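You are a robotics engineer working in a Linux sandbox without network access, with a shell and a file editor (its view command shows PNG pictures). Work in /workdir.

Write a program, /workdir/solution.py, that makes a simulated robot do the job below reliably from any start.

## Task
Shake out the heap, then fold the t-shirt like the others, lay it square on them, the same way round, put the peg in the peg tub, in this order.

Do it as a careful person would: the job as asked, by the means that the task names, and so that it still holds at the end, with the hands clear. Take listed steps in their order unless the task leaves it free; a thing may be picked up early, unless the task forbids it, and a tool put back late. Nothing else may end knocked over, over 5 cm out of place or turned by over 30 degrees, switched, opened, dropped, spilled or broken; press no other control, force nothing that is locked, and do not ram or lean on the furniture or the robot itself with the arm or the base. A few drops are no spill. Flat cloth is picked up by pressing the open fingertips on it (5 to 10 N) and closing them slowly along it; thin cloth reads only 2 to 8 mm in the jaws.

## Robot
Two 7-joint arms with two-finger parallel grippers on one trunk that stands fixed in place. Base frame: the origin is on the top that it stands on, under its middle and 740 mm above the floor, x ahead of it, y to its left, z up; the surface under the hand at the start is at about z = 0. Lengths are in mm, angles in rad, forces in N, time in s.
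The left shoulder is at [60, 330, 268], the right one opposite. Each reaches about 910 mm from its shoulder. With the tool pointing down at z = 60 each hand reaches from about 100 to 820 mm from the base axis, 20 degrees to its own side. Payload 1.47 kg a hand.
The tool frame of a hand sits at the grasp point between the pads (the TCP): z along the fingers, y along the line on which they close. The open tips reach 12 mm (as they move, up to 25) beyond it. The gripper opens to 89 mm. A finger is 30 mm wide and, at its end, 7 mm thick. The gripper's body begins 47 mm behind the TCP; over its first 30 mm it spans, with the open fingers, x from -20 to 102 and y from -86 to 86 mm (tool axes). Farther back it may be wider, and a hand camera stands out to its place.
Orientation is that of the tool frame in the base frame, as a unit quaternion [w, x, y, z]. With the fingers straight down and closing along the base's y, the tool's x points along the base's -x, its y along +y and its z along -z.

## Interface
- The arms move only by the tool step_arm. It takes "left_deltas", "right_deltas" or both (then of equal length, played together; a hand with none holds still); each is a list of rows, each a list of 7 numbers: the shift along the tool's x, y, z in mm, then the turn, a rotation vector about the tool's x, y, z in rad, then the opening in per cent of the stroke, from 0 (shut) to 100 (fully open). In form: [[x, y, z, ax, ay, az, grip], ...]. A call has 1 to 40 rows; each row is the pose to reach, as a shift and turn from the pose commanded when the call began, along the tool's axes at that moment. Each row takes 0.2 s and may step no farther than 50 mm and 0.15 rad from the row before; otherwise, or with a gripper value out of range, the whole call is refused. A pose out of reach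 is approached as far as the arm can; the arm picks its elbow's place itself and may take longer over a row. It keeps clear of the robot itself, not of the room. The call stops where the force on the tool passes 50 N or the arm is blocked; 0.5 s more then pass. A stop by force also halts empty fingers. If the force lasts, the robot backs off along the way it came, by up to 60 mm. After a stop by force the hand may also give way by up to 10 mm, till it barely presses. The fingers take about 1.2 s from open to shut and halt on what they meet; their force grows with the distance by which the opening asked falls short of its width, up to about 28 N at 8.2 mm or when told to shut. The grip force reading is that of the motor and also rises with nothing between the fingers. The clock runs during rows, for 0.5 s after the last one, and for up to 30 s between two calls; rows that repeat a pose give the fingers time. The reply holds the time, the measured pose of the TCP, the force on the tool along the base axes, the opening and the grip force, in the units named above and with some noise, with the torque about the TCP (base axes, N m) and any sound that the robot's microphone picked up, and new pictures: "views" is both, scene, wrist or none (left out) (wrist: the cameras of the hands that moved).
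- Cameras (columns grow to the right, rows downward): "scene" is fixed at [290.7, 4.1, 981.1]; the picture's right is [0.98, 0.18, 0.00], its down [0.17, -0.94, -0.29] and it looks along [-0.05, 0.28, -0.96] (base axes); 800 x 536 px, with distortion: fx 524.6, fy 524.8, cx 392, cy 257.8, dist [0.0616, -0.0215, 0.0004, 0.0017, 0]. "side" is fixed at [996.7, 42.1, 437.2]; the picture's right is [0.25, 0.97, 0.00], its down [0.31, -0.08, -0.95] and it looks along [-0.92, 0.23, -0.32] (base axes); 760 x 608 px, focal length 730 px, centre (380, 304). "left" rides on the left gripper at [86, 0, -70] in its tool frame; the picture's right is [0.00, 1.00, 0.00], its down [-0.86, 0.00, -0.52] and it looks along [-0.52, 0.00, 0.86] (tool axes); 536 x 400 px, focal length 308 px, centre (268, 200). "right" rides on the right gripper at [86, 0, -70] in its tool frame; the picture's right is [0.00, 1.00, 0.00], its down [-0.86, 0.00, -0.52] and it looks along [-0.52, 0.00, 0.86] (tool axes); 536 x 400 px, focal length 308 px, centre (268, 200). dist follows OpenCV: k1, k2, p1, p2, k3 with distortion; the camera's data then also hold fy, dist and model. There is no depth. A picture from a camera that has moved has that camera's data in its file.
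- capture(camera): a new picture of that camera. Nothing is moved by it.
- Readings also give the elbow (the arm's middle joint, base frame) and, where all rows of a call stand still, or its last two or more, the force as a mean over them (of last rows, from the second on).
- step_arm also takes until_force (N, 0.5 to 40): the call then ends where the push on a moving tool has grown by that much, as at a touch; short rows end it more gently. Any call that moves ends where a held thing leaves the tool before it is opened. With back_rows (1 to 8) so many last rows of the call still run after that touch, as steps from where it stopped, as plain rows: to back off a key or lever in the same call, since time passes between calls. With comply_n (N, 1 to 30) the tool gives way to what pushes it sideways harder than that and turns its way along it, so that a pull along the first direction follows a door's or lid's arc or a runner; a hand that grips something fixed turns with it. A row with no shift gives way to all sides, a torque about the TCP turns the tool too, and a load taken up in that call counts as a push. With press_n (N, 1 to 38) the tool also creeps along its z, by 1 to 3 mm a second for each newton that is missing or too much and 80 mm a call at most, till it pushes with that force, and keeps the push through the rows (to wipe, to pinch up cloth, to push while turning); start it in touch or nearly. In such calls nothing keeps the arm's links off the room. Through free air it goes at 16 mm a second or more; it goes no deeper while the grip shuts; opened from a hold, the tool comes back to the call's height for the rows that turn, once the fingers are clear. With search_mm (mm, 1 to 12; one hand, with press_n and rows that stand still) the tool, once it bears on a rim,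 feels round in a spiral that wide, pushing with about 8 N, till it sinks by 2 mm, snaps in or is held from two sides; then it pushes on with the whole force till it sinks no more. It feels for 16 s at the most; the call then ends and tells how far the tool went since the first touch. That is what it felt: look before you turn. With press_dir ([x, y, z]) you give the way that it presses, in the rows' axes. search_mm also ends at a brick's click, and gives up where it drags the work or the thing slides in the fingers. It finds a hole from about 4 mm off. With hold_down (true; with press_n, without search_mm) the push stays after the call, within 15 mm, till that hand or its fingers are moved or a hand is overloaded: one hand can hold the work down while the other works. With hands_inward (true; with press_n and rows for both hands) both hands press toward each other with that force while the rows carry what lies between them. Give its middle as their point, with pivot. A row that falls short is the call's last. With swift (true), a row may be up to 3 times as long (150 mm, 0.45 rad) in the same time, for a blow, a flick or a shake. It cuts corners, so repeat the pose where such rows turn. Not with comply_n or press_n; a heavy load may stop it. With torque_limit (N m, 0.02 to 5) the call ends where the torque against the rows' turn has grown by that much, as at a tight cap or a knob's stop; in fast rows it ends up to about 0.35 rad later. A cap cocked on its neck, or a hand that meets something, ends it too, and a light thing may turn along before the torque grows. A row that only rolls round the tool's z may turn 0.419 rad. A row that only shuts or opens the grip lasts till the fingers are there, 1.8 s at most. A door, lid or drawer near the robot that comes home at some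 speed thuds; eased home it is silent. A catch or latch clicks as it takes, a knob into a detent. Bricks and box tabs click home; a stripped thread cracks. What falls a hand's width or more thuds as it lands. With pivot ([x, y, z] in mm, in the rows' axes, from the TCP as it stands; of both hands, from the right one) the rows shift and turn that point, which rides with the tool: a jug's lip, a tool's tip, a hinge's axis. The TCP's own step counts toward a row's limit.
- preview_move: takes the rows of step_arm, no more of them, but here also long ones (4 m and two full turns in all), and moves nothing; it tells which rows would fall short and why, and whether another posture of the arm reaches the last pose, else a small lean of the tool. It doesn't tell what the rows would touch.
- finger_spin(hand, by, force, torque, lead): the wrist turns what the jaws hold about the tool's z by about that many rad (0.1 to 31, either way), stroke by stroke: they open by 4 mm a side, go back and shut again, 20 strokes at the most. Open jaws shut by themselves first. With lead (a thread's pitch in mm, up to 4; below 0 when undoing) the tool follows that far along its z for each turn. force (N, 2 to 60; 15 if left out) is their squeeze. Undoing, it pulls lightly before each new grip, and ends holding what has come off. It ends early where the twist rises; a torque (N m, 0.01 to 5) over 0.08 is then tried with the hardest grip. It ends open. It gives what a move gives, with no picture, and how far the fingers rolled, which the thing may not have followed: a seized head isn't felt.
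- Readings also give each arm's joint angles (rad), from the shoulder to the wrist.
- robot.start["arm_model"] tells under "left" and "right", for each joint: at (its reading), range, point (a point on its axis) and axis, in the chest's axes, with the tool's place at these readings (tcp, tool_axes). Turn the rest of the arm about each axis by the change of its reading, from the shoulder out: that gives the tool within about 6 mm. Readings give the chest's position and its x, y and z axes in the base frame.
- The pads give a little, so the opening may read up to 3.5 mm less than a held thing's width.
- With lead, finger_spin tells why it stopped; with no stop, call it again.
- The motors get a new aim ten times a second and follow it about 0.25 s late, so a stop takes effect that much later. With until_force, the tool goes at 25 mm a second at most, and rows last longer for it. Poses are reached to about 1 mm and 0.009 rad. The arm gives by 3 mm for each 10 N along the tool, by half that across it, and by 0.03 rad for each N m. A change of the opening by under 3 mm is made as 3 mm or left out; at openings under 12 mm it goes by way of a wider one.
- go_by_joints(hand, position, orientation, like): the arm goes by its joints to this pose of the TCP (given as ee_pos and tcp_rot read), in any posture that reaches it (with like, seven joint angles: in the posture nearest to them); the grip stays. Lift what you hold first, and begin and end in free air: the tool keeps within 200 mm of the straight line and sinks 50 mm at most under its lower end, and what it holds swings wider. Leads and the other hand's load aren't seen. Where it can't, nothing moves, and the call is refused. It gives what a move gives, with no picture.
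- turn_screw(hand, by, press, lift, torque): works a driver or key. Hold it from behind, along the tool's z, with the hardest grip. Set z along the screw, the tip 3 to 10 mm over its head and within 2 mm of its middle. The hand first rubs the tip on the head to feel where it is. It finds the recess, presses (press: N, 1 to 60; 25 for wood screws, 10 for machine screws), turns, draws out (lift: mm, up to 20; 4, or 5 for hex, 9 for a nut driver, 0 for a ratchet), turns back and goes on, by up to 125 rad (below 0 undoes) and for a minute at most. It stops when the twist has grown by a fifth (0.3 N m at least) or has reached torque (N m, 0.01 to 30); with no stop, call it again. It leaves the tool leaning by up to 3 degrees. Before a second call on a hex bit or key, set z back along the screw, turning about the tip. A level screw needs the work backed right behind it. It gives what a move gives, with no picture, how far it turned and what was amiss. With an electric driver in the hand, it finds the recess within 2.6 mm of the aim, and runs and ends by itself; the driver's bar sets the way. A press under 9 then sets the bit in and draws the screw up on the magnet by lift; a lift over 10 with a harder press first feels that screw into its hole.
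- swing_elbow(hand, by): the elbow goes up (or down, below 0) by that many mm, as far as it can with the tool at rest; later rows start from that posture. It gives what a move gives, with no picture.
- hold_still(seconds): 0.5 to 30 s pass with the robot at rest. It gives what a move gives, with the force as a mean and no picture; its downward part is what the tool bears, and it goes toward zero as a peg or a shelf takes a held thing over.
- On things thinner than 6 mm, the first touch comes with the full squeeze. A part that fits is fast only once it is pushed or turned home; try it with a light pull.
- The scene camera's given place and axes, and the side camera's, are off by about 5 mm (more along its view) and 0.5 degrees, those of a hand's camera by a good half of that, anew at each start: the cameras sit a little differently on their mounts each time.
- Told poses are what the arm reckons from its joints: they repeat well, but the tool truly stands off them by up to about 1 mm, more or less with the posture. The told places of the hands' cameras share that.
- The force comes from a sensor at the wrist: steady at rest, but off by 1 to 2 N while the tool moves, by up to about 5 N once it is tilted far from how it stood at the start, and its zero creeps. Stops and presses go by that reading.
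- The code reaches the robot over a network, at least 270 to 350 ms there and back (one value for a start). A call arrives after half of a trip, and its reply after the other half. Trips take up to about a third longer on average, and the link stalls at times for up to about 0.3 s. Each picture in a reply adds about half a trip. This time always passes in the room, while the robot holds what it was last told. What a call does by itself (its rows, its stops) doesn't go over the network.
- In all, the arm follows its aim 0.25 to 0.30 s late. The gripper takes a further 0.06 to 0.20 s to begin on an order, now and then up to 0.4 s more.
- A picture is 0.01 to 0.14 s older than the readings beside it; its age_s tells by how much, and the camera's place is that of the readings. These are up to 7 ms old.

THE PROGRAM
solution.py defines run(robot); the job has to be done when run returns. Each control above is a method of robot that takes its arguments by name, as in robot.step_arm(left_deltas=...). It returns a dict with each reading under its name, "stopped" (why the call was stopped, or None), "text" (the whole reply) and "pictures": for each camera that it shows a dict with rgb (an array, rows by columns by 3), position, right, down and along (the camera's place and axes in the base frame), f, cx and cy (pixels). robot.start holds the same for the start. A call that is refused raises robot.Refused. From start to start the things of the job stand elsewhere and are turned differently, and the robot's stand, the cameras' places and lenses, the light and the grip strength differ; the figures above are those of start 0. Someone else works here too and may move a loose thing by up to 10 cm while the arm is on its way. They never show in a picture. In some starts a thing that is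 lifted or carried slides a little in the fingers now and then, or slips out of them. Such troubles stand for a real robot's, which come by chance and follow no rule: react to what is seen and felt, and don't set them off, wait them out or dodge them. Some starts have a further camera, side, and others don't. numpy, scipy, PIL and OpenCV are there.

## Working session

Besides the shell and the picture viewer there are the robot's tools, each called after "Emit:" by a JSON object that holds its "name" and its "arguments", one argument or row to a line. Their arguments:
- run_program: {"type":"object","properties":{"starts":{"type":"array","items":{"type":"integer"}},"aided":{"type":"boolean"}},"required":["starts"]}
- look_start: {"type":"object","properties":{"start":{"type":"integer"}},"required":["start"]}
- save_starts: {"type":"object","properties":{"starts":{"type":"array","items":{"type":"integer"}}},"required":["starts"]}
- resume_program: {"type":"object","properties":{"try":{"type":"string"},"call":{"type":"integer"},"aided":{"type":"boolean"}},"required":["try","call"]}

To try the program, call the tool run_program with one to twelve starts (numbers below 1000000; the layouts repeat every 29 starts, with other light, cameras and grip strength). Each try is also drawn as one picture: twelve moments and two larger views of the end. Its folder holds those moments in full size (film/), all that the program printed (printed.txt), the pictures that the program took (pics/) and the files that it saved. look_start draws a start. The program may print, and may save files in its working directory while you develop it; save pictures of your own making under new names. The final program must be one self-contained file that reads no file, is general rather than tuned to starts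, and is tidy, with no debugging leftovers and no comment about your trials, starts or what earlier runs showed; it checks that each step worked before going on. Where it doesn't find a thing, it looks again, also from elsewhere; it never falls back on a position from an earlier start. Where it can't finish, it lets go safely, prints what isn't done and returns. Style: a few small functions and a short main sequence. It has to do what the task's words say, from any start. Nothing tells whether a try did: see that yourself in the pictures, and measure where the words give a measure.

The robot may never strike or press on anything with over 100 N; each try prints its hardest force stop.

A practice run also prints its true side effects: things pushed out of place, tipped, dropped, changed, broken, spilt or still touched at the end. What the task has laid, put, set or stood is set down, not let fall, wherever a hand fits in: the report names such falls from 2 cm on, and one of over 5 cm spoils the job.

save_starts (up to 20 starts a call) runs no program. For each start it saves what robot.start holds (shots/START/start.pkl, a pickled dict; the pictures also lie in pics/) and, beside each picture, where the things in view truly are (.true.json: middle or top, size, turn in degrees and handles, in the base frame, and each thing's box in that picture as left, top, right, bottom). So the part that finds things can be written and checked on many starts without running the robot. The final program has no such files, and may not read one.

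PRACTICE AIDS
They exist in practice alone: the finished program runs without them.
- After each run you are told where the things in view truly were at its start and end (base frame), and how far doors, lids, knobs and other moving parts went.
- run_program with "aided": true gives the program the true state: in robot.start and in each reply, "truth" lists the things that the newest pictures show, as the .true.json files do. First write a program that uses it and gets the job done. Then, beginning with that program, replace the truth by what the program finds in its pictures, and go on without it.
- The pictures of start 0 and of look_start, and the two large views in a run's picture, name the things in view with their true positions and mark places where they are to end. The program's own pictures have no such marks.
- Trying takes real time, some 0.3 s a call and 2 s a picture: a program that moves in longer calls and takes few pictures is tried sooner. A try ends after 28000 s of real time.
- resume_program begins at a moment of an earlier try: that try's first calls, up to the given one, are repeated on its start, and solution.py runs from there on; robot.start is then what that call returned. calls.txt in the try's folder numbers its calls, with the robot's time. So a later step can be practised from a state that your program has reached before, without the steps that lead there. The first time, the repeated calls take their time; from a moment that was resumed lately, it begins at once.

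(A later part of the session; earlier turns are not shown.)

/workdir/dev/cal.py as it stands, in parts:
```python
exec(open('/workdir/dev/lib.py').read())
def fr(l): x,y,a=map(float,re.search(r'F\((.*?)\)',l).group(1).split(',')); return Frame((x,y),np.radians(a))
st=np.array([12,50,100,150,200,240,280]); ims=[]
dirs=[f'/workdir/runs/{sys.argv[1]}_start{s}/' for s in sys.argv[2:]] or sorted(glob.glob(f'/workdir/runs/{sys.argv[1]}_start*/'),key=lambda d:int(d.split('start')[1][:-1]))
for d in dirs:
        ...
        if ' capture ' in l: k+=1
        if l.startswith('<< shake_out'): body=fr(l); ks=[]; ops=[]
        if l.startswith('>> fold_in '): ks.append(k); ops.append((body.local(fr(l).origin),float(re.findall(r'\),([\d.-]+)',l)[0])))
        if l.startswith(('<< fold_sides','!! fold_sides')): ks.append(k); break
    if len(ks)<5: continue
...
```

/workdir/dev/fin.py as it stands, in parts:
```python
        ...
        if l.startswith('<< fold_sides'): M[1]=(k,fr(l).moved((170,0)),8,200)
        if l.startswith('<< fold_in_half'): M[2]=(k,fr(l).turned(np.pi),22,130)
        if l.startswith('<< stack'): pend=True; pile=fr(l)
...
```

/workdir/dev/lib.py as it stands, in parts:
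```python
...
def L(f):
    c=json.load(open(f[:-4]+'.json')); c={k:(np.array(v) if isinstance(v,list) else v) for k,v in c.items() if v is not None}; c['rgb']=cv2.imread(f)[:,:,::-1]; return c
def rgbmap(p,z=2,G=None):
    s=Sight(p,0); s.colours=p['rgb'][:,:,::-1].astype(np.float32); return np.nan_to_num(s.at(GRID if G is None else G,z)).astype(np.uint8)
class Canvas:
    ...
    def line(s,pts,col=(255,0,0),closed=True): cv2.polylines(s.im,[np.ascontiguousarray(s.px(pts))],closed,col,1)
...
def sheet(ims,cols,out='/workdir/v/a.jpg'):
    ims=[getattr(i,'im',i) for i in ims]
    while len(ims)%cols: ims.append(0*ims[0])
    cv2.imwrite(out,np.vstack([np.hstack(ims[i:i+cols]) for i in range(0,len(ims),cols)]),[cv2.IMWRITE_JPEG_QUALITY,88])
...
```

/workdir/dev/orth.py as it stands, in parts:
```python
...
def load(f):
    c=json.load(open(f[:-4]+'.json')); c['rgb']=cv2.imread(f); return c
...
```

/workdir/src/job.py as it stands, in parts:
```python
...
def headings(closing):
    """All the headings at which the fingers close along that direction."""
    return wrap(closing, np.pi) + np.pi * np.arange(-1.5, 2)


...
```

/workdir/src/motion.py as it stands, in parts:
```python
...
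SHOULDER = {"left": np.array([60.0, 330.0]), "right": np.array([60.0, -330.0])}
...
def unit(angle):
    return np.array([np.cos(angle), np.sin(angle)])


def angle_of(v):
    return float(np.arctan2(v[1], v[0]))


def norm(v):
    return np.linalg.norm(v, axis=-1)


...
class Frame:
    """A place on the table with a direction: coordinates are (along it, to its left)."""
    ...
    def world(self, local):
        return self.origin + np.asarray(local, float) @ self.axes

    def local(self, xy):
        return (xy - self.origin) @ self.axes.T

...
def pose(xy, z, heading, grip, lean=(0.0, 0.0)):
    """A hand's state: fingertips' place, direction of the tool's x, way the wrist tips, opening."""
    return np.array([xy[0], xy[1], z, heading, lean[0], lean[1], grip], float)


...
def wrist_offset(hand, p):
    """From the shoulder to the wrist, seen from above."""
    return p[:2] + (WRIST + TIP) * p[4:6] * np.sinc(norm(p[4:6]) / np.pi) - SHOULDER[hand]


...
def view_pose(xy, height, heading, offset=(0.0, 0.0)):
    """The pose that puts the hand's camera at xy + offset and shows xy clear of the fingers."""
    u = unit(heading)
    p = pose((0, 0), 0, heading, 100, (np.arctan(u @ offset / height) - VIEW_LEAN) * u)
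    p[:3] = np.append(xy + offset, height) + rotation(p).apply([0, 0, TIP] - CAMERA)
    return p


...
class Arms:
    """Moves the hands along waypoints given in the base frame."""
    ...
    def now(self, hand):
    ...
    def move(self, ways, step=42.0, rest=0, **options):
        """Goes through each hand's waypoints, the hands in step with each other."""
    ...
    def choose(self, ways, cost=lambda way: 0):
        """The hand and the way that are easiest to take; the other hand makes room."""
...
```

```bash
cd /workdir && cat > dev/k1.py <<'E'

import json
def run(robot):
    arms = Arms(robot); rng = np.random.default_rng(int(abs(robot.start["left_ee_pos"][0]*10))); out = []
    orig = arms.play
    def play(paths, **o):
        n = len(next(iter(paths.values())))
        for i in range(0, n, 3):
            ok = orig({h: p[i:i + 3] for h, p in paths.items()}, **o)
            for h in paths:
                out.append([h, tag, arms.now(h).tolist(), arms.reply[h + "_joint angles"], arms.reply[h + "_elbow"], arms.reply["stopped"], ok])
            if not ok: return False
        return True
    arms.play = play
    for k in range(36):
        tag = k
        xy = np.array([rng.uniform(230, 480), rng.uniform(-120, 250)])
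        try:
            if k % 2:
                a = rng.uniform(-np.pi, np.pi)
                hand, way = arms.choose([[pose(xy, 200, h, 100), pose(xy, 110, h, 100), pose(xy + 100 * unit(a), 110, h, 100, 0.5 * unit(a)), pose(xy + 130 * unit(a), 200, h, 100, 0.5 * unit(a))] for h in headings(a)])
                arms.move({hand: way})
            else:
                hand, way = arms.choose([[view_pose(xy, 540, a)] for a in np.arange(-10, 11) * np.pi / 8])
                arms.move({hand: way})
        except Trouble as e:
            print(k, e)
    json.dump(out, open("kin.json", "w"))
E
cat src/motion.py src/vision.py src/job.py dev/k1.py > solution.py; python3 - <<'E'
import cv2,numpy as np
ims=[cv2.imread(f'/workdir/shots/{s}/pics/000_scene.png') for s in (11,16)]
cv2.imwrite('/workdir/v/a.jpg',np.hstack([cv2.resize(i,(700,470)) for i in ims]))
E
```

```text
(no output)
```

Emit:
{"name": "run_program", "arguments": {
  "starts": [0,4]
}}

```text
start 0: the program ran to its end; ended at 330 s after 219 calls; force stops 0; side effects: none; picture: runs/023_start0/film.png
truly, at the start (base frame, mm): yellow t-shirt middle [342.0, 98.0, 32.0], its own corners (two of the hem, then the upper outer ends) [[287.0, 62.0, 2.0], [326.0, 77.0, 2.0], [421.0, 48.0, 4.0], [306.0, 190.0, 1.0]], the middle of its top edge [422.0, 143.0, 9.0], 25% lying open; peg middle [388.0, 448.0, 8.0], turned -173.0 degrees; peg tub top [217.0, 509.0, 4.0], turned 90.0 degrees; folded teal t-shirt middle [354.0, -163.0, 30.0], turned 96.0 degrees; folded pink t-shirt middle [344.0, -171.0, 10.0], turned 94.0 degrees; peg tub middle [217.0, 509.0, 25.0], turned 90.0 degrees
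truly, at the end (base frame, mm): yellow t-shirt middle [343.0, 98.0, 31.0], its own corners (two of the hem, then the upper outer ends) [[287.0, 62.0, 2.0], [326.0, 77.0, 2.0], [421.0, 48.0, 5.0], [306.0, 190.0, 1.0]], the middle of its top edge [422.0, 143.0, 9.0], 24% lying open; peg middle [388.0, 448.0, 8.0], turned -173.0 degrees; peg tub middle [217.0, 509.0, 25.0], turned 90.0 degrees; folded teal t-shirt middle [354.0, -163.0, 30.0], turned 96.0 degrees; folded pink t-shirt middle [344.0, -171.0, 10.0], turned 94.0 degrees

start 4: the program ran to its end; ended at 322 s after 215 calls; force stops 0; side effects: none; picture: runs/023_start4/film.png
truly, at the start (base frame, mm): yellow t-shirt middle [292.0, 148.0, 32.0], its own corners (two of the hem, then the upper outer ends) [[237.0, 112.0, 2.0], [276.0, 127.0, 2.0], [371.0, 98.0, 4.0], [256.0, 240.0, 1.0]], the middle of its top edge [372.0, 193.0, 9.0], 25% lying open; peg middle [384.0, 469.0, 8.0], turned 72.0 degrees; peg tub top [189.0, 532.0, 4.0], turned 90.0 degrees; folded teal t-shirt middle [283.0, -124.0, 30.0], turned 59.0 degrees; folded pink t-shirt middle [275.0, -123.0, 10.0], turned 57.0 degrees; peg tub middle [189.0, 532.0, 25.0], turned 90.0 degrees
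truly, at the end (base frame, mm): yellow t-shirt middle [293.0, 149.0, 31.0], its own corners (two of the hem, then the upper outer ends) [[237.0, 112.0, 2.0], [276.0, 127.0, 2.0], [371.0, 98.0, 5.0], [256.0, 240.0, 1.0]], the middle of its top edge [372.0, 193.0, 9.0], 24% lying open; peg middle [384.0, 469.0, 8.0], turned 72.0 degrees; folded teal t-shirt middle [283.0, -124.0, 30.0], turned 59.0 degrees; folded pink t-shirt middle [275.0, -123.0, 10.0], turned 57.0 degrees
```

View /workdir/v/a.jpg

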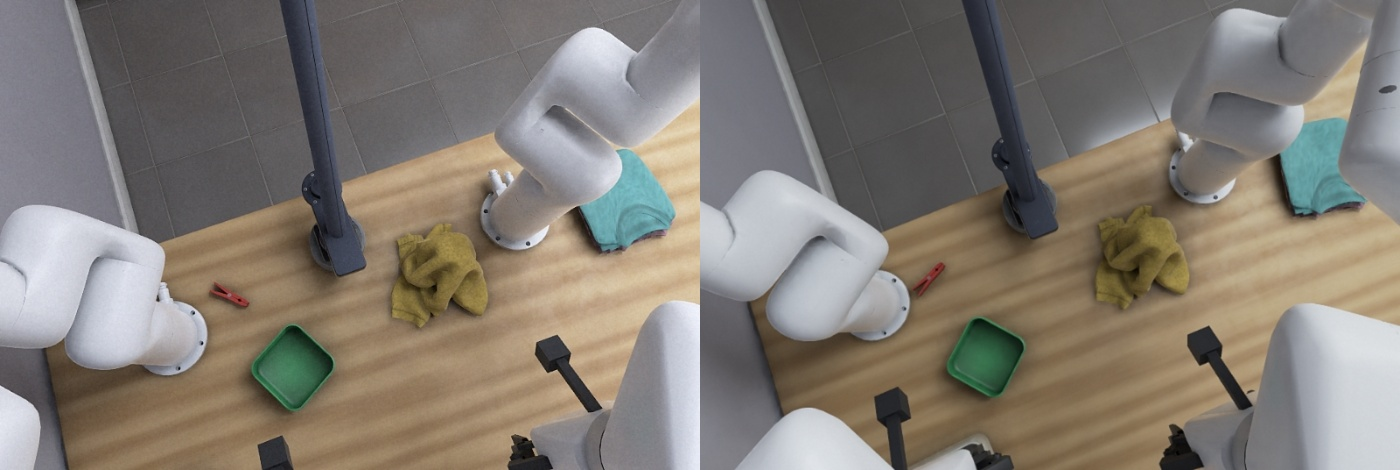

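```bash
cd /workdir && cat > dev/k1a.py <<'E'
exec(open('/workdir/dev/lib.py').read())
for d in sys.argv[1:]:
  D=json.load(open(f'/workdir/runs/{d}/kin.json'))
  last=None
  for h,tag,p,q,e,st,ok in D:
    p=np.array(p); w=wrist_offset(h,p); pl=angle_of(w); eo=Frame(SHOULDER[h],pl).local(np.array(e[:2]))
    if abs(eo[1])>float(os.environ.get('T',55)) or st or not ok:
        print(h[0],tag,'r%.0f z%.0f roll%.1f lean(%.2f,%.2f)'%(norm(w),p[2],p[3]-pl,*Frame((0,0),pl).local(p[4:6])),'e',eo.round().astype(int),np.round(e[:2]).astype(int),np.round(q,1).tolist(),st or '', '' if ok else 'X')
E
python3 dev/k1a.py 023_start0 023_start4 | head -90
```

```text
l 0 r373 z311 roll2.2 lean(0.00,-0.00) e [-49 -55] [ 27 264] [-0.8, -0.4, 0.4, 2.1, 0.2, 1.4, 2.0]  
l 0 r365 z302 roll1.9 lean(0.00,-0.00) e [-59 -55] [ 14 264] [-0.7, -0.4, 0.4, 2.1, 0.2, 1.4, 1.7]  
l 1 r340 z276 roll1.2 lean(-0.01,0.00) e [-81 -68] [-24 265] [-0.5, -0.5, 0.4, 2.3, 0.2, 1.3, 1.0]  
l 1 r344 z261 roll1.0 lean(0.00,0.00) e [-76 -73] [-30 275] [-0.3, -0.5, 0.4, 2.3, 0.2, 1.3, 0.8]  
l 1 r356 z248 roll0.8 lean(0.00,0.00) e [-63 -74] [-27 287] [-0.2, -0.5, 0.5, 2.3, 0.2, 1.3, 0.6]  
l 1 r376 z233 roll0.6 lean(-0.01,0.00) e [-42 -67] [-11 296] [-0.1, -0.4, 0.6, 2.3, 0.2, 1.2, 0.4]  
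l 1 r529 z140 roll0.5 lean(0.24,-0.43) e [134  62] [152 215] [0.7, 0.4, 0.7, 1.9, -0.7, 1.4, 0.9]  
l 1 r542 z201 roll0.5 lean(0.27,-0.43) e [130  59] [145 215] [0.7, 0.4, 0.8, 1.7, -0.6, 1.5, 0.8]  
l 2 r342 z367 roll0.0 lean(-0.24,-0.14) e [-74 -55] [-31 348] [0.4, -0.5, 0.3, 2.1, 0.0, 1.3, -0.1]  
l 3 r303 z140 roll-0.5 lean(0.23,0.44) e [-81  71] [-45 355] [0.0, -0.5, -0.4, 2.7, 0.3, 1.1, -0.5]  
l 3 r314 z201 roll-0.5 lean(0.26,0.42) e [-94  81] [-62 351] [-0.0, -0.6, -0.4, 2.6, 0.2, 1.3, -0.5]  
l 4 r297 z421 roll0.5 lean(-0.28,-0.17) e [-101  -71] [-63 322] [0.1, -0.6, 0.3, 2.0, 0.1, 1.4, 0.3]  
l 5 r295 z391 roll0.7 lean(-0.24,-0.09) e [-111  -62] [-66 312] [-0.0, -0.6, 0.3, 2.1, 0.1, 1.4, 0.6]  
l 10 r302 z296 roll0.8 lean(-0.23,0.12) e [-107 -112] [-93 305] [-0.0, -0.7, 0.5, 2.4, 0.5, 1.2, 0.4]  
l 10 r312 z390 roll1.2 lean(-0.14,-0.21) e [ -65 -147] [-92 278] [-0.1, -0.7, 0.6, 2.0, 0.2, 1.5, 0.7]  
l 10 r313 z422 roll1.3 lean(-0.10,-0.31) e [ -49 -155] [-91 269] [-0.2, -0.7, 0.6, 1.9, 0.2, 1.6, 0.8]  
l 11 r394 z339 roll1.0 lean(-0.04,-0.20) e [ -12 -118] [-43 272] [-0.2, -0.5, 0.9, 2.0, 0.2, 1.4, 0.7]  
l 11 r525 z171 roll0.5 lean(-0.00,-0.00) e [119  91] [200 276] [0.0, 0.4, 1.1, 1.9, -0.4, 1.1, 0.8]  
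l 11 r556 z109 roll0.6 lean(0.07,-0.10) e [161 101] [222 230] [0.3, 0.6, 0.9, 1.8, -0.6, 1.2, 0.9]  
l 11 r662 z110 roll0.8 lean(0.35,-0.35) e [250  66] [182 102] [0.9, 0.9, 0.7, 1.1, -0.8, 1.7, 1.1]  
l 11 r659 z199 roll0.8 lean(0.26,-0.34) e [241  55] [162 105] [1.0, 0.8, 0.8, 1.0, -0.8, 1.8, 1.0]  
l 12 r578 z246 roll1.1 lean(0.24,-0.32) e [158  62] [160 192] [0.7, 0.5, 0.8, 1.4, -0.6, 1.7, 1.4]  
l 12 r356 z391 roll2.0 lean(0.19,-0.29) e [-48 -74] [-28 333] [0.3, -0.4, 0.5, 1.9, -0.1, 1.8, 1.7]  
l 12 r314 z423 roll2.1 lean(0.16,-0.28) e [-74 -83] [-51 337] [0.3, -0.5, 0.4, 1.9, -0.1, 1.8, 1.8]  
l 19 r304 z199 roll-2.5 lean(-0.29,0.40) e [-89  61] [ 28 433] [1.1, -0.5, -0.3, 2.7, 0.3, 0.6, -2.6]  
l 21 r261 z110 roll-0.0 lean(-0.01,-0.13) e [-127  -65] [-60 407] [0.7, -0.7, 0.3, 2.9, 0.1, 0.9, -0.2]  
l 21 r306 z110 roll0.6 lean(0.26,-0.43) e [ -52 -132] [-68 391] [0.7, -0.6, 0.9, 2.8, -0.0, 1.0, 0.4]  
l 21 r321 z200 roll0.6 lean(0.29,-0.41) e [ -72 -151] [-79 422] [0.8, -0.7, 0.8, 2.6, -0.0, 1.3, 0.3]  
l 22 r308 z274 roll0.9 lean(0.16,-0.40) e [ -87 -160] [-99 420] [0.7, -0.8, 0.7, 2.4, 0.0, 1.4, 0.5]  
l 22 r298 z348 roll1.1 lean(0.03,-0.37) e [ -86 -159] [-108  398] [0.5, -0.8, 0.6, 2.2, 0.1, 1.5, 0.6]  
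l 22 r296 z422 roll1.3 lean(-0.08,-0.32) e [ -71 -143] [-96 363] [0.4, -0.7, 0.5, 2.0, 0.1, 1.6, 0.8]  
l 23 r354 z326 roll0.7 lean(-0.09,-0.17) e [-64 -75] [-37 346] [0.4, -0.5, 0.5, 2.1, 0.1, 1.3, 0.5]  
l 24 r344 z348 roll-0.0 lean(-0.22,0.18) e [-72 -71] [-41 327] [0.2, -0.5, 0.4, 2.1, 0.4, 1.3, -0.2]  
l 24 r317 z423 roll0.4 lean(-0.31,-0.13) e [ -57 -138] [-89 330] [0.2, -0.7, 0.6, 2.0, 0.4, 1.4, -0.0]  
l 25 r297 z328 roll0.5 lean(-0.18,-0.05) e [ -95 -148] [-115  340] [0.2, -0.8, 0.6, 2.3, 0.4, 1.4, 0.0]  
l 25 r282 z231 roll0.6 lean(-0.04,-0.01) e [-117 -152] [-132  336] [0.2, -0.8, 0.6, 2.5, 0.4, 1.3, 0.1]  
l 25 r279 z140 roll0.6 lean(0.00,0.00) e [-110 -138] [-117  329] [0.2, -0.8, 0.7, 2.7, 0.5, 1.1, 0.1]  
l 25 r251 z109 roll0.2 lean(-0.00,0.21) e [-138  -82] [-100  330] [0.1, -0.7, 0.5, 2.9, 0.6, 1.0, -0.2]  
l 26 r298 z292 roll0.2 lean(0.11,0.26) e [-121  -69] [-78 311] [-0.0, -0.7, 0.3, 2.3, 0.4, 1.6, -0.0]  
l 26 r295 z368 roll0.8 lean(-0.09,-0.07) e [ -86 -144] [-104  296] [-0.0, -0.7, 0.5, 2.1, 0.3, 1.6, 0.3]  
l 26 r303 z423 roll1.1 lean(-0.16,-0.29) e [ -40 -179] [-116  279] [-0.1, -0.8, 0.6, 2.0, 0.3, 1.5, 0.5]  
l 27 r337 z310 roll1.2 lean(-0.10,-0.13) e [ -47 -171] [-105  264] [-0.2, -0.8, 0.8, 2.2, 0.4, 1.4, 0.7]  
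l 27 r377 z201 roll1.3 lean(-0.00,0.01) e [ -20 -145] [-58 243] [-0.3, -0.6, 1.0, 2.3, 0.5, 1.2, 0.9]  
l 27 r377 z109 roll1.3 lean(-0.00,-0.00) e [   7 -129] [-28 235] [-0.4, -0.5, 1.2, 2.5, 0.6, 0.9, 0.9]  
l 27 r547 z111 roll1.4 lean(0.37,-0.06) e [ 158 -125] [ 64 128] [-1.4, -0.7, 2.0, 1.8, 0.4, 1.4, 1.0]  
l 27 r625 z170 roll1.4 lean(0.50,-0.07) e [ 218 -101] [117  97] [-1.6, -0.8, 2.1, 1.3, 0.5, 1.8, 1.1]  
l 27 r633 z200 roll1.4 lean(0.49,-0.06) e [225 -90] [130  98] [-1.7, -0.8, 2.1, 1.1, 0.5, 1.9, 1.1]  
l 28 r515 z283 roll1.7 lean(0.37,-0.13) e [104 -96] [ 44 189] [-1.1, -0.4, 1.8, 1.6, 0.2, 1.8, 1.4]  
l 28 r398 z367 roll2.0 lean(0.26,-0.21) e [  12 -137] [-49 246] [-0.3, -0.6, 1.0, 1.8, 0.1, 1.8, 1.6]  
l 28 r323 z424 roll2.2 lean(0.21,-0.26) e [ -12 -178] [-101  254] [-0.2, -0.8, 0.7, 1.8, 0.2, 1.9, 1.6]  
l 29 r367 z326 roll2.0 lean(0.12,-0.15) e [ -18 -161] [-84 257] [-0.2, -0.7, 0.8, 2.0, 0.3, 1.6, 1.5]  
l 29 r409 z233 roll1.8 lean(0.03,-0.04) e [   1 -124] [-39 255] [-0.3, -0.5, 1.0, 2.2, 0.4, 1.3, 1.4]  
l 29 r423 z141 roll1.7 lean(-0.00,0.00) e [ 34 -78] [ 19 256] [-0.4, -0.3, 1.3, 2.3, 0.3, 0.9, 1.5]  
l 29 r539 z109 roll1.7 lean(0.24,0.03) e [ 147 -109] [ 69 147] [-1.4, -0.6, 2.1, 1.9, 0.5, 1.3, 1.3]  
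l 29 r660 z140 roll1.7 lean(0.49,0.06) e [249 -74] [168  94] [-1.8, -0.9, 2.3, 1.1, 0.6, 1.9, 1.4]  
l 29 r659 z200 roll1.7 lean(0.41,0.05) e [248 -60] [178 104] [-1.9, -0.9, 2.3, 0.9, 0.6, 2.0, 1.4]  
l 30 r582 z311 roll1.8 lean(0.22,-0.12) e [176 -75] [101 143] [-1.5, -0.6, 2.1, 1.2, 0.3, 1.8, 1.5]  
l 30 r515 z423 roll1.9 lean(0.10,-0.32) e [129 -65] [ 62 186] [-1.2, -0.4, 2.0, 1.1, 0.0, 1.8, 1.6]  
l 31 r392 z312 roll2.4 lean(0.02,-0.16) e [-10 131] [158 417] [-1.0, 0.5, 2.3, 2.0, -0.6, 1.6, 2.8]  
l 31 r339 z256 roll2.6 lean(0.00,-0.08) e [-64 142] [115 476] [-1.4, 0.7, 2.4, 2.3, -0.5, 1.4, 3.0]  
l 31 r292 z200 roll2.8 lean(0.00,0.00) e [-120   94] [ 14 476] [-2.0, 0.7, 2.7, 2.6, -0.3, 1.2, 3.1]  
l 31 r292 z111 roll2.8 lean(0.00,0.00) e [-89  80] [ 32 447] [-2.0, 0.6, 2.6, 2.8, -0.4, 0.9, 3.1]  
l 31 r389 z110 roll2.4 lean(0.27,0.26) e [18 73] [ 90 399] [-1.8, 0.3, 2.1, 2.5, 0.0, 1.1, 2.4]  
l 32 r411 z239 roll1.9 lean(0.24,0.16) e [  4 121] [ 60 451] [-2.0, 0.5, 2.1, 2.1, -0.2, 1.5, 2.2]  
l 32 r368 z277 roll1.5 lean(0.06,0.03) e [-23 165] [ 19 491] [-2.1, 0.7, 2.3, 2.2, -0.5, 1.5, 2.0]  
l 32 r353 z290 roll1.4 lean(0.00,-0.00) e [-30 177] [  6 501] [-2.1, 0.8, 2.3, 2.2, -0.5, 1.5, 2.0]  
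l 33 r322 z257 roll1.5 lean(0.00,0.00) e [-70 167] [ 17 506] [-2.0, 0.8, 2.4, 2.4, -0.5, 1.4, 2.0]  
l 33 r324 z223 roll1.6 lean(0.00,-0.00) e [-81 134] [ 52 486] [-1.8, 0.7, 2.5, 2.4, -0.4, 1.3, 2.0]  
l 33 r344 z171 roll1.7 lean(0.00,0.00) e [-56 100] [ 81 443] [-1.7, 0.5, 2.4, 2.5, -0.4, 1.1, 2.0]  
l 33 r573 z110 roll1.6 lean(0.50,0.03) e [181 -91] [148 148] [-1.8, -0.6, 2.3, 1.7, 0.4, 1.6, 1.3]  
l 33 r601 z199 roll1.6 lean(0.50,0.03) e [191 -77] [165 153] [-1.9, -0.6, 2.3, 1.4, 0.4, 1.8, 1.4]  
l 34 r407 z261 roll1.6 lean(0.16,-0.06) e [ -6 109] [ 79 437] [-1.8, 0.5, 2.2, 2.1, -0.4, 1.5, 1.9]  
l 34 r353 z289 roll1.4 lean(-0.00,0.01) e [-28 182] [  6 506] [-2.1, 0.8, 2.3, 2.2, -0.5, 1.5, 2.0]  
l 35 r324 z259 roll1.3 lean(-0.00,-0.00) e [-56 189] [ 18 523] [-2.0, 0.8, 2.4, 2.3, -0.6, 1.5, 1.8]  
l 35 r314 z230 roll1.2 lean(-0.00,-0.00) e [-71 183] [ 51 526] [-1.8, 0.8, 2.4, 2.4, -0.6, 1.4, 1.7]  
l 35 r323 z201 roll1.1 lean(0.00,0.00) e [-68 166] [ 91 507] [-1.6, 0.8, 2.3, 2.5, -0.5, 1.3, 1.6]  
l 35 r321 z110 roll1.1 lean(-0.01,-0.00) e [-47 151] [101 483] [-1.6, 0.6, 2.2, 2.7, -0.6, 1.0, 1.6]  
l 35 r256 z110 roll0.7 lean(0.02,0.28) e [-92 237] [  5 578] [-2.0, 1.1, 2.1, 2.9, -0.7, 1.1, 1.3]  
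l 35 r259 z140 roll0.3 lean(0.24,0.47) e [-64 277] [-64 586] [-2.2, 1.3, 2.0, 2.8, -0.6, 1.3, 1.1]  
l 35 r278 z200 roll0.2 lean(0.40,0.50) e [-30 286] [-65 589] [-2.2, 1.4, 2.1, 2.7, -0.4, 1.5, 1.1]  
l 6 r366 z367 roll0.1 lean(-0.25,0.09) e [-49 -61] [-13 301] [-0.1, -0.4, 0.5, 2.0, 0.3, 1.3, -0.1]  
l 6 r360 z422 roll0.4 lean(-0.31,-0.11) e [-38 -86] [-27 294] [-0.1, -0.5, 0.6, 1.9, 0.2, 1.3, 0.1]  
l 7 r391 z311 roll0.5 lean(-0.16,-0.05) e [-28 -76] [-11 291] [-0.1, -0.4, 0.7, 2.1, 0.2, 1.2, 0.3]  
l 8 r320 z312 roll0.2 lean(-0.20,0.21) e [-95 -88] [-55 270] [-0.3, -0.6, 0.4, 2.3, 0.5, 1.3, -0.1]  
l 8 r313 z422 roll0.6 lean(-0.28,-0.18) e [ -61 -137] [-66 248] [-0.4, -0.7, 0.6, 2.0, 0.3, 1.4, 0.2]  
l 9 r335 z311 roll1.0 lean(-0.13,-0.11) e [ -50 -172] [-87 228] [-0.4, -0.8, 0.8, 2.2, 0.5, 1.4, 0.5]  
l 9 r362 z200 roll1.5 lean(0.00,0.00) e [ -21 -185] [-83 210] [-0.5, -0.8, 1.0, 2.4, 0.6, 1.3, 0.9]  
l 9 r363 z111 roll1.5 lean(0.00,-0.00) e [   1 -180] [-64 200] [-0.5, -0.7, 1.2, 2.5, 0.8, 1.1, 0.9]  
l 9 r535 z110 roll1.5 lean(0.37,-0.03) e [ 152 -150] [ 58 116] [-1.3, -0.7, 1.9, 1.8, 0.6, 1.5, 1.0]  
l 9 r611 z170 roll1.5 lean(0.50,-0.04) e [ 209 -118] [118  97] [-1.6, -0.9, 2.0, 1.4, 0.5, 1.8, 1.1]  Exception ignored on flushing sys.stdout:
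BrokenPipeError: [Errno 32] Broken pipe
```

```bash
cd /workdir && cat dev/cal.py; cat > dev/sh.py <<'E'
exec(open('/workdir/dev/lib.py').read())
def fr(l): x,y,a=map(float,re.search(r'F\((.*?)\)',l).group(1).split(',')); return Frame((x,y),np.radians(a))
for d in sorted(glob.glob(f'/workdir/runs/{sys.argv[1]}_start*/')):
    C=None; T=d.split('start')[1][:-1].rjust(3); on=False
    for l in open(d+'log.txt'):
        m=re.search(r'(\[\[.*\]\]) open',l)
        if m and 'step' in l: C=np.array(json.loads(m.group(1)))[:,:2]
        if l.startswith('<< shake_out'): body=fr(l); on=True; C0=body.local(C); T+=' v0'+str(C0[:,1].round().astype(int).tolist())
        if on and l.startswith('<< fold_in '):
            C1=body.local(C); T+=' |'+str((C1-C0)[:,1].round().astype(int).tolist()).replace(' ',''); C0=C1
        if l.startswith('<< fold_sides'): on=False
    print(T)
E
python3 dev/sh.py 019; python3 dev/sh.py 022
```

```text
exec(open('/workdir/dev/lib.py').read())
def fr(l): x,y,a=map(float,re.search(r'F\((.*?)\)',l).group(1).split(',')); return Frame((x,y),np.radians(a))
st=np.array([12,50,100,150,200,240,280]); ims=[]
dirs=[f'/workdir/runs/{sys.argv[1]}_start{s}/' for s in sys.argv[2:]] or sorted(glob.glob(f'/workdir/runs/{sys.argv[1]}_start*/'),key=lambda d:int(d.split('start')[1][:-1]))
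for d in dirs:
    r=d.split('start')[1][:-1]; lines=open(d+'log.txt').read().split('\n'); caps=[l for l in lines if ' capture ' in l]
    fs=[f for f in sorted(glob.glob(d+'pics/*.png')) if not os.path.basename(f).startswith('000')][-len(caps):]
    wood={c:wood_colour(L([f for f in fs if c in f][0])) for c in ('left','right')}
    k=-1; ks=[]; ops=[]
    for l in lines:
        if ' capture ' in l: k+=1
        if l.startswith('<< shake_out'): body=fr(l); ks=[]; ops=[]
        if l.startswith('>> fold_in '): ks.append(k); ops.append((body.local(fr(l).origin),float(re.findall(r'\),([\d.-]+)',l)[0])))
        if l.startswith(('<< fold_sides','!! fold_sides')): ks.append(k); break
    if len(ks)<5: continue
    E=[]
    for k in ks:
        p=L(fs[k]); m=largest(Sight(p,wood['left' if 'left' in fs[k] else 'right']).mask('shirt',8)); E.append(edges(body,m,st))
        if os.environ.get('P'):
            S=400/200; im=rgbmap(p,8,body.world(np.moveaxis(np.mgrid[370:-30:-S,200:-200:-S],0,-1))).copy(); cv2.putText(im,r,(3,14),0,.5,(0,0,255)); ims.append(im)
    f=lambda v:' '.join(f'{x:4.0f}' for x in v); c=lambda e:e[1:3,0].mean()+128
    print(f"{r:>3} {'far ' if np.cos(body.angle)<0 else 'near'} L",f(E[2][:,1]-c(E[2])),"| W",f(np.diff(E[4])[:,0]),'| sleeves',*[f"({o[0]:.0f},{o[1]:.0f})d{dp:.0f}" for o,dp in ops[1::2]])
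if ims: sheet(ims,int(os.environ.get('N',5)))
  0 v0[-121, 116, 202, -179] |[6,-96,-18,1] |[0,-2,-177,0] |[113,-7,-2,5] |[0,0,8,183]
  1 v0[-112, 111, 181, -190] |[8,-86,-2,2] |[0,-2,-170,0] |[92,-6,-3,8] |[-1,0,25,206]
 12 v0[-125, 117, 143, -147] |[2,-104,-3,0] |[0,-5,-124,0] |[87,-4,-4,8] |[0,0,-1,105]
 15 v0[-125, 119, 176, -185] |[6,-70,0,0] |[0,1,-172,0] |[104,-5,-1,21] |[0,1,21,186]
  2 v0[-126, 117, 203, -144] |[2,-109,-21,4] |[0,-2,-188,0] |[89,-2,0,0] |[-1,0,22,128]
 23 v0[-119, 111, 203, -187] |[9,-98,-14,3] |[0,-1,-192,0] |[90,7,0,15] |[-7,0,22,210]
 26 v0[-115, 117, 154, -135] |[6,-87,-6,0] |[1,-1,-112,0] |[84,-6,-3,11] |[-6,0,9,100]
  3 v0[-125, 113, 202, -188] |[10,-98,-19,2] |[0,0,-188,0] |[79,-10,-3,5] |[2,0,20,197]
  4 v0[-126, 117, 191, -195] |[9,-79,-4,5] |[0,-4,-192,0] |[114,-9,-2,15] |[8,0,8,191]
  5 v0[-128, 121, 163, -145] |[5,-100,7,0] |[0,-1,-161,-1] |[83,-8,-3,12] |[0,0,6,102]
  7 v0[-126, 111, 174, -143] |[0,-97,0,0] |[0,2,-182,0] |[78,-4,-4,6] |[-5,0,17,97]
  8 v0[-127, 118, 167, -188] |[10,-101,-12,2] |[0,0,-134,0] |[106,1,-3,11] |[1,0,33,214]
  0 v0[-118, 111, 203, -189] |[6,-81,-12,3] |[0,-1,-222,0] |[68,-5,-1,8] |[0,0,20,263]
 11 v0[-125, 113, 145, -139] |[8,-69,-5,2] |[0,-25,-185,0] |[82,-7,-2,-3]
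 12 v0[-121, 120, 147, -136] |[0,-2,-63,0] |[40,0,49,212]
 15 v0[-125, 126, 144, -141] |[4,-101,-5,-1] |[0,-2,-88,0] |[78,-10,-4,3] |[8,6,59,213]
 16 v0[-126, 117, 155, -137] |[1,5,-72,0] |[36,-1,50,205]
 19 v0[-122, 117, 195, -185] |[11,-82,-6,-3] |[0,0,-173,0] |[94,-8,-1,10] |[16,12,40,285]
  2 v0[-127, 117, 200, -189] |[10,-77,-9,2] |[0,-6,-201,1] |[80,-9,-2,7] |[1,1,16,258]
 23 v0[-117, 111, 192, -191] |[0,-48,-209,0] |[4,-31,2,0] |[19,-1,6,211] |[82,-9,-2,-1]
  4 v0[-125, 113, 164, -182] |[9,-66,-4,1] |[0,-14,-199,0] |[90,-11,-4,6] |[1,1,4,247]
  5 v0[-129, 116, 153, -134] |[1,-4,-55,0] |[41,2,49,202]
  7 v0[-126, 121, 160, -132] |[6,-70,-1,1] |[0,6,-88,0] |[80,-12,2,4] |[21,3,55,169]
  8 v0[-119, 116, 170, -194] |[7,-73,-6,2] |[0,-4,-181,1] |[80,-7,-1,6] |[11,3,23,268]
```

```bash
cd /workdir && cat > dev/flat.py <<'E'
exec(open('/workdir/dev/lib.py').read())
def fr(l): x,y,a=map(float,re.search(r'F\((.*?)\)',l).group(1).split(',')); return Frame((x,y),np.radians(a))
ims=[]
for run in sys.argv[1:]:
  for d in sorted(glob.glob(f'/workdir/runs/{run}_start*/'),key=lambda d:int(d.split('start')[1][:-1])):
    r=d.split('start')[1][:-1]; lines=open(d+'log.txt').read().split('\n'); caps=[l for l in lines if ' capture ' in l]
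    fs=[f for f in sorted(glob.glob(d+'pics/*.png')) if not os.path.basename(f).startswith('000')][-len(caps):]
    k=-1
    for l in lines:
        if ' capture ' in l: k+=1
        if l.startswith('<< shake_out'): body=fr(l); break
    S=420/250; im=rgbmap(L(fs[k]),3,body.world(np.moveaxis(np.mgrid[370:-10:-S,210:-210:-S],0,-1))).copy()
    for v in (-80,0,80): cv2.line(im,(int((210-v)/S),0),(int((210-v)/S),400),(255,0,0),1)
    cv2.putText(im,r+(' far' if np.cos(body.angle)<0 else ' near'),(3,14),0,.5,(0,0,255)); ims.append(im)
sheet(ims,6)
E
python3 dev/flat.py 019 022
```

```text
(no output)
```

View /workdir/v/a.jpg

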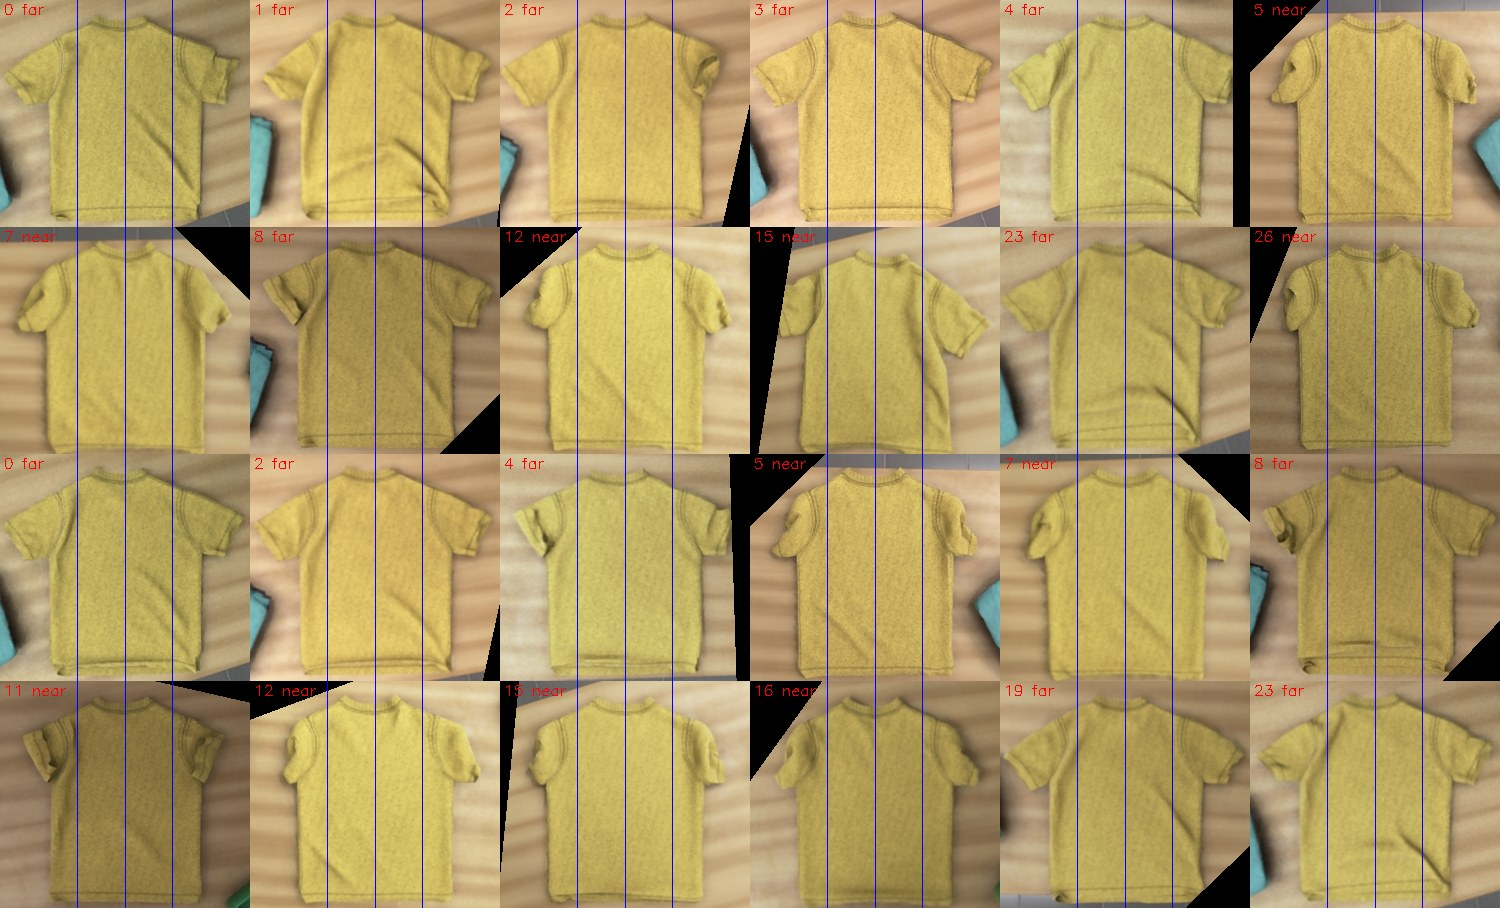

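```bash
cd /workdir && grep -A16 "^def fold_sides" runs/019_start0/solution.py; grep -A5 "^def fold_in(" runs/019_start0/solution.py; P=1 N=10 python3 dev/cal.py 019; cp v/a.jpg v/b.jpg; python3 dev/cal.py 022 0 2 4 7 8 15 19
```

```text
def fold_sides(arms, table, body, mask):
    """Folds in each side, hem corner first, then sleeve; gives the strip's frame and patch."""
    for side, width in ((1, (BODY_WIDTH + FOLDED_WIDTH) / 2 + 4), (-1, FOLDED_WIDTH)):
        for at_hem in (True, False):
            u, v = body.local(GRID[mask]).T * [[1], [side]]
            line = np.median([v[abs(u - s) < 2].min() for s in range(40, 150, 20)]) + width - 6 * at_hem
            station = 40 if at_hem else u[(u > 150) & (v > v[u > 150].max() - 40)].mean()
            edge = v[abs(u - station) < 8].max()
            fold_in(arms, body.moved((station, side * edge)).turned(-side * np.pi / 2), edge - line)
            mask = table.find("shirt", z=8)[1]
    return body_frame(mask, body), mask


def fold_in_half(arms, table, body, mask):
    """Takes the hem up to the collar with both hands; gives the packet's frame, pointing to its fold, and its size."""
    length, span = body.local(GRID[mask])[:, 0].max(), np.ptp(edges(body, mask, [15])) - 44
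    lean = 0.5 * max(np.cos(body.angle), 0)
def fold_in(arms, edge, depth):
    """Folds an edge over with one hand, along a line that deep in the cloth; the frame points inward."""
    hand, way = arms.choose([[pose(edge.world((s, 0)), z, heading, 0, 0.5 * k * edge.axes[0])
                              for k, s, z in arch(8, 2 * depth - 17, 18)] for heading in headings(edge.angle)])
    turn_over(arms, {hand: way}, 30, edge.axes[0])

  0 far  L   65   67   73   74   73   76   80 | W  131  141  155  166  165  169  161 | sleeves (213,181)d97 (209,-177)d100
  1 far  L   67   71   75   79   77   86   84 | W  130  138  151  168  186  184  169 | sleeves (225,179)d95 (210,-181)d107
  2 far  L   60   65   74   78   79   82   83 | W  139  147  157  166  169  174  167 | sleeves (212,182)d100 (232,-157)d79
  3 far  L   65   66   67   67   66   73   78 | W  145  150  157  160  176  179  170 | sleeves (213,181)d96 (212,-185)d104
  4 far  L   72   72   78   81   78   80   80 | W  132  138  148  154  166  170  162 | sleeves (217,188)d104 (204,-176)d102
  5 near L   70   70   71   71   85   86   83 | W  150  150  156  158  173  168  161 | sleeves (213,169)d90 (223,-152)d68
  7 near L   64   69   70   69   68   68   67 | W  155  158  165  165  165  164  152 | sleeves (203,171)d97 (212,-162)d72
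  8 far  L   67   70   76   79   84   91   91 | W  140  147  156  168  182  186  176 | sleeves (240,173)d85 (211,-177)d109
 12 near L   61   68   74   80   81   79   77 | W  144  150  161  170  169  167  158 | sleeves (225,136)d59 (214,-152)d69
 15 near L   75   79   79   76   71   77   77 | W  151  155  153  157  167  162  150 | sleeves (210,178)d92 (179,-166)d99
 23 far  L   60   63   71   73   76   85   81 | W  143  151  165  169  169  172  162 | sleeves (218,188)d105 (214,-175)d105
 26 near L   68   69   73   74   81   83   82 | W  149  150  152  150  152  156  152 | sleeves (232,151)d64 (211,-146)d71
  0 far  L   67   74   79   78   75   73   68 | W  149  155  151  147  139  128  118 | sleeves (215,187)d114 (213,-184)d141
  2 far  L   73   75   76   77   78   78   78 | W  153  155  153  151  151  152  141 | sleeves (217,190)d106 (213,-183)d132
  4 far  L   63   61   64   65   66   68   69 | W  128  128  125  125  123  129  123 | sleeves (238,176)d114 (208,-177)d130
  7 near L   87   85   82   78   77   74   72 | W  144  144  147  143  156  153  138 | sleeves (223,151)d49 (209,-159)d111
  8 far  L   74   75   76   75   77   77   80 | W  147  147  146  149  147  150  153 | sleeves (243,182)d110 (225,-186)d131
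 15 near L   69   79   92  102  101  106  102 | W  134  139  152  159  153  154  144 | sleeves (237,147)d38 (218,-149)d111
 19 far  L   74   78   83   84   84   93   92 | W  147  152  155  153  167  162  150 | sleeves (223,194)d94 (212,-183)d140
```

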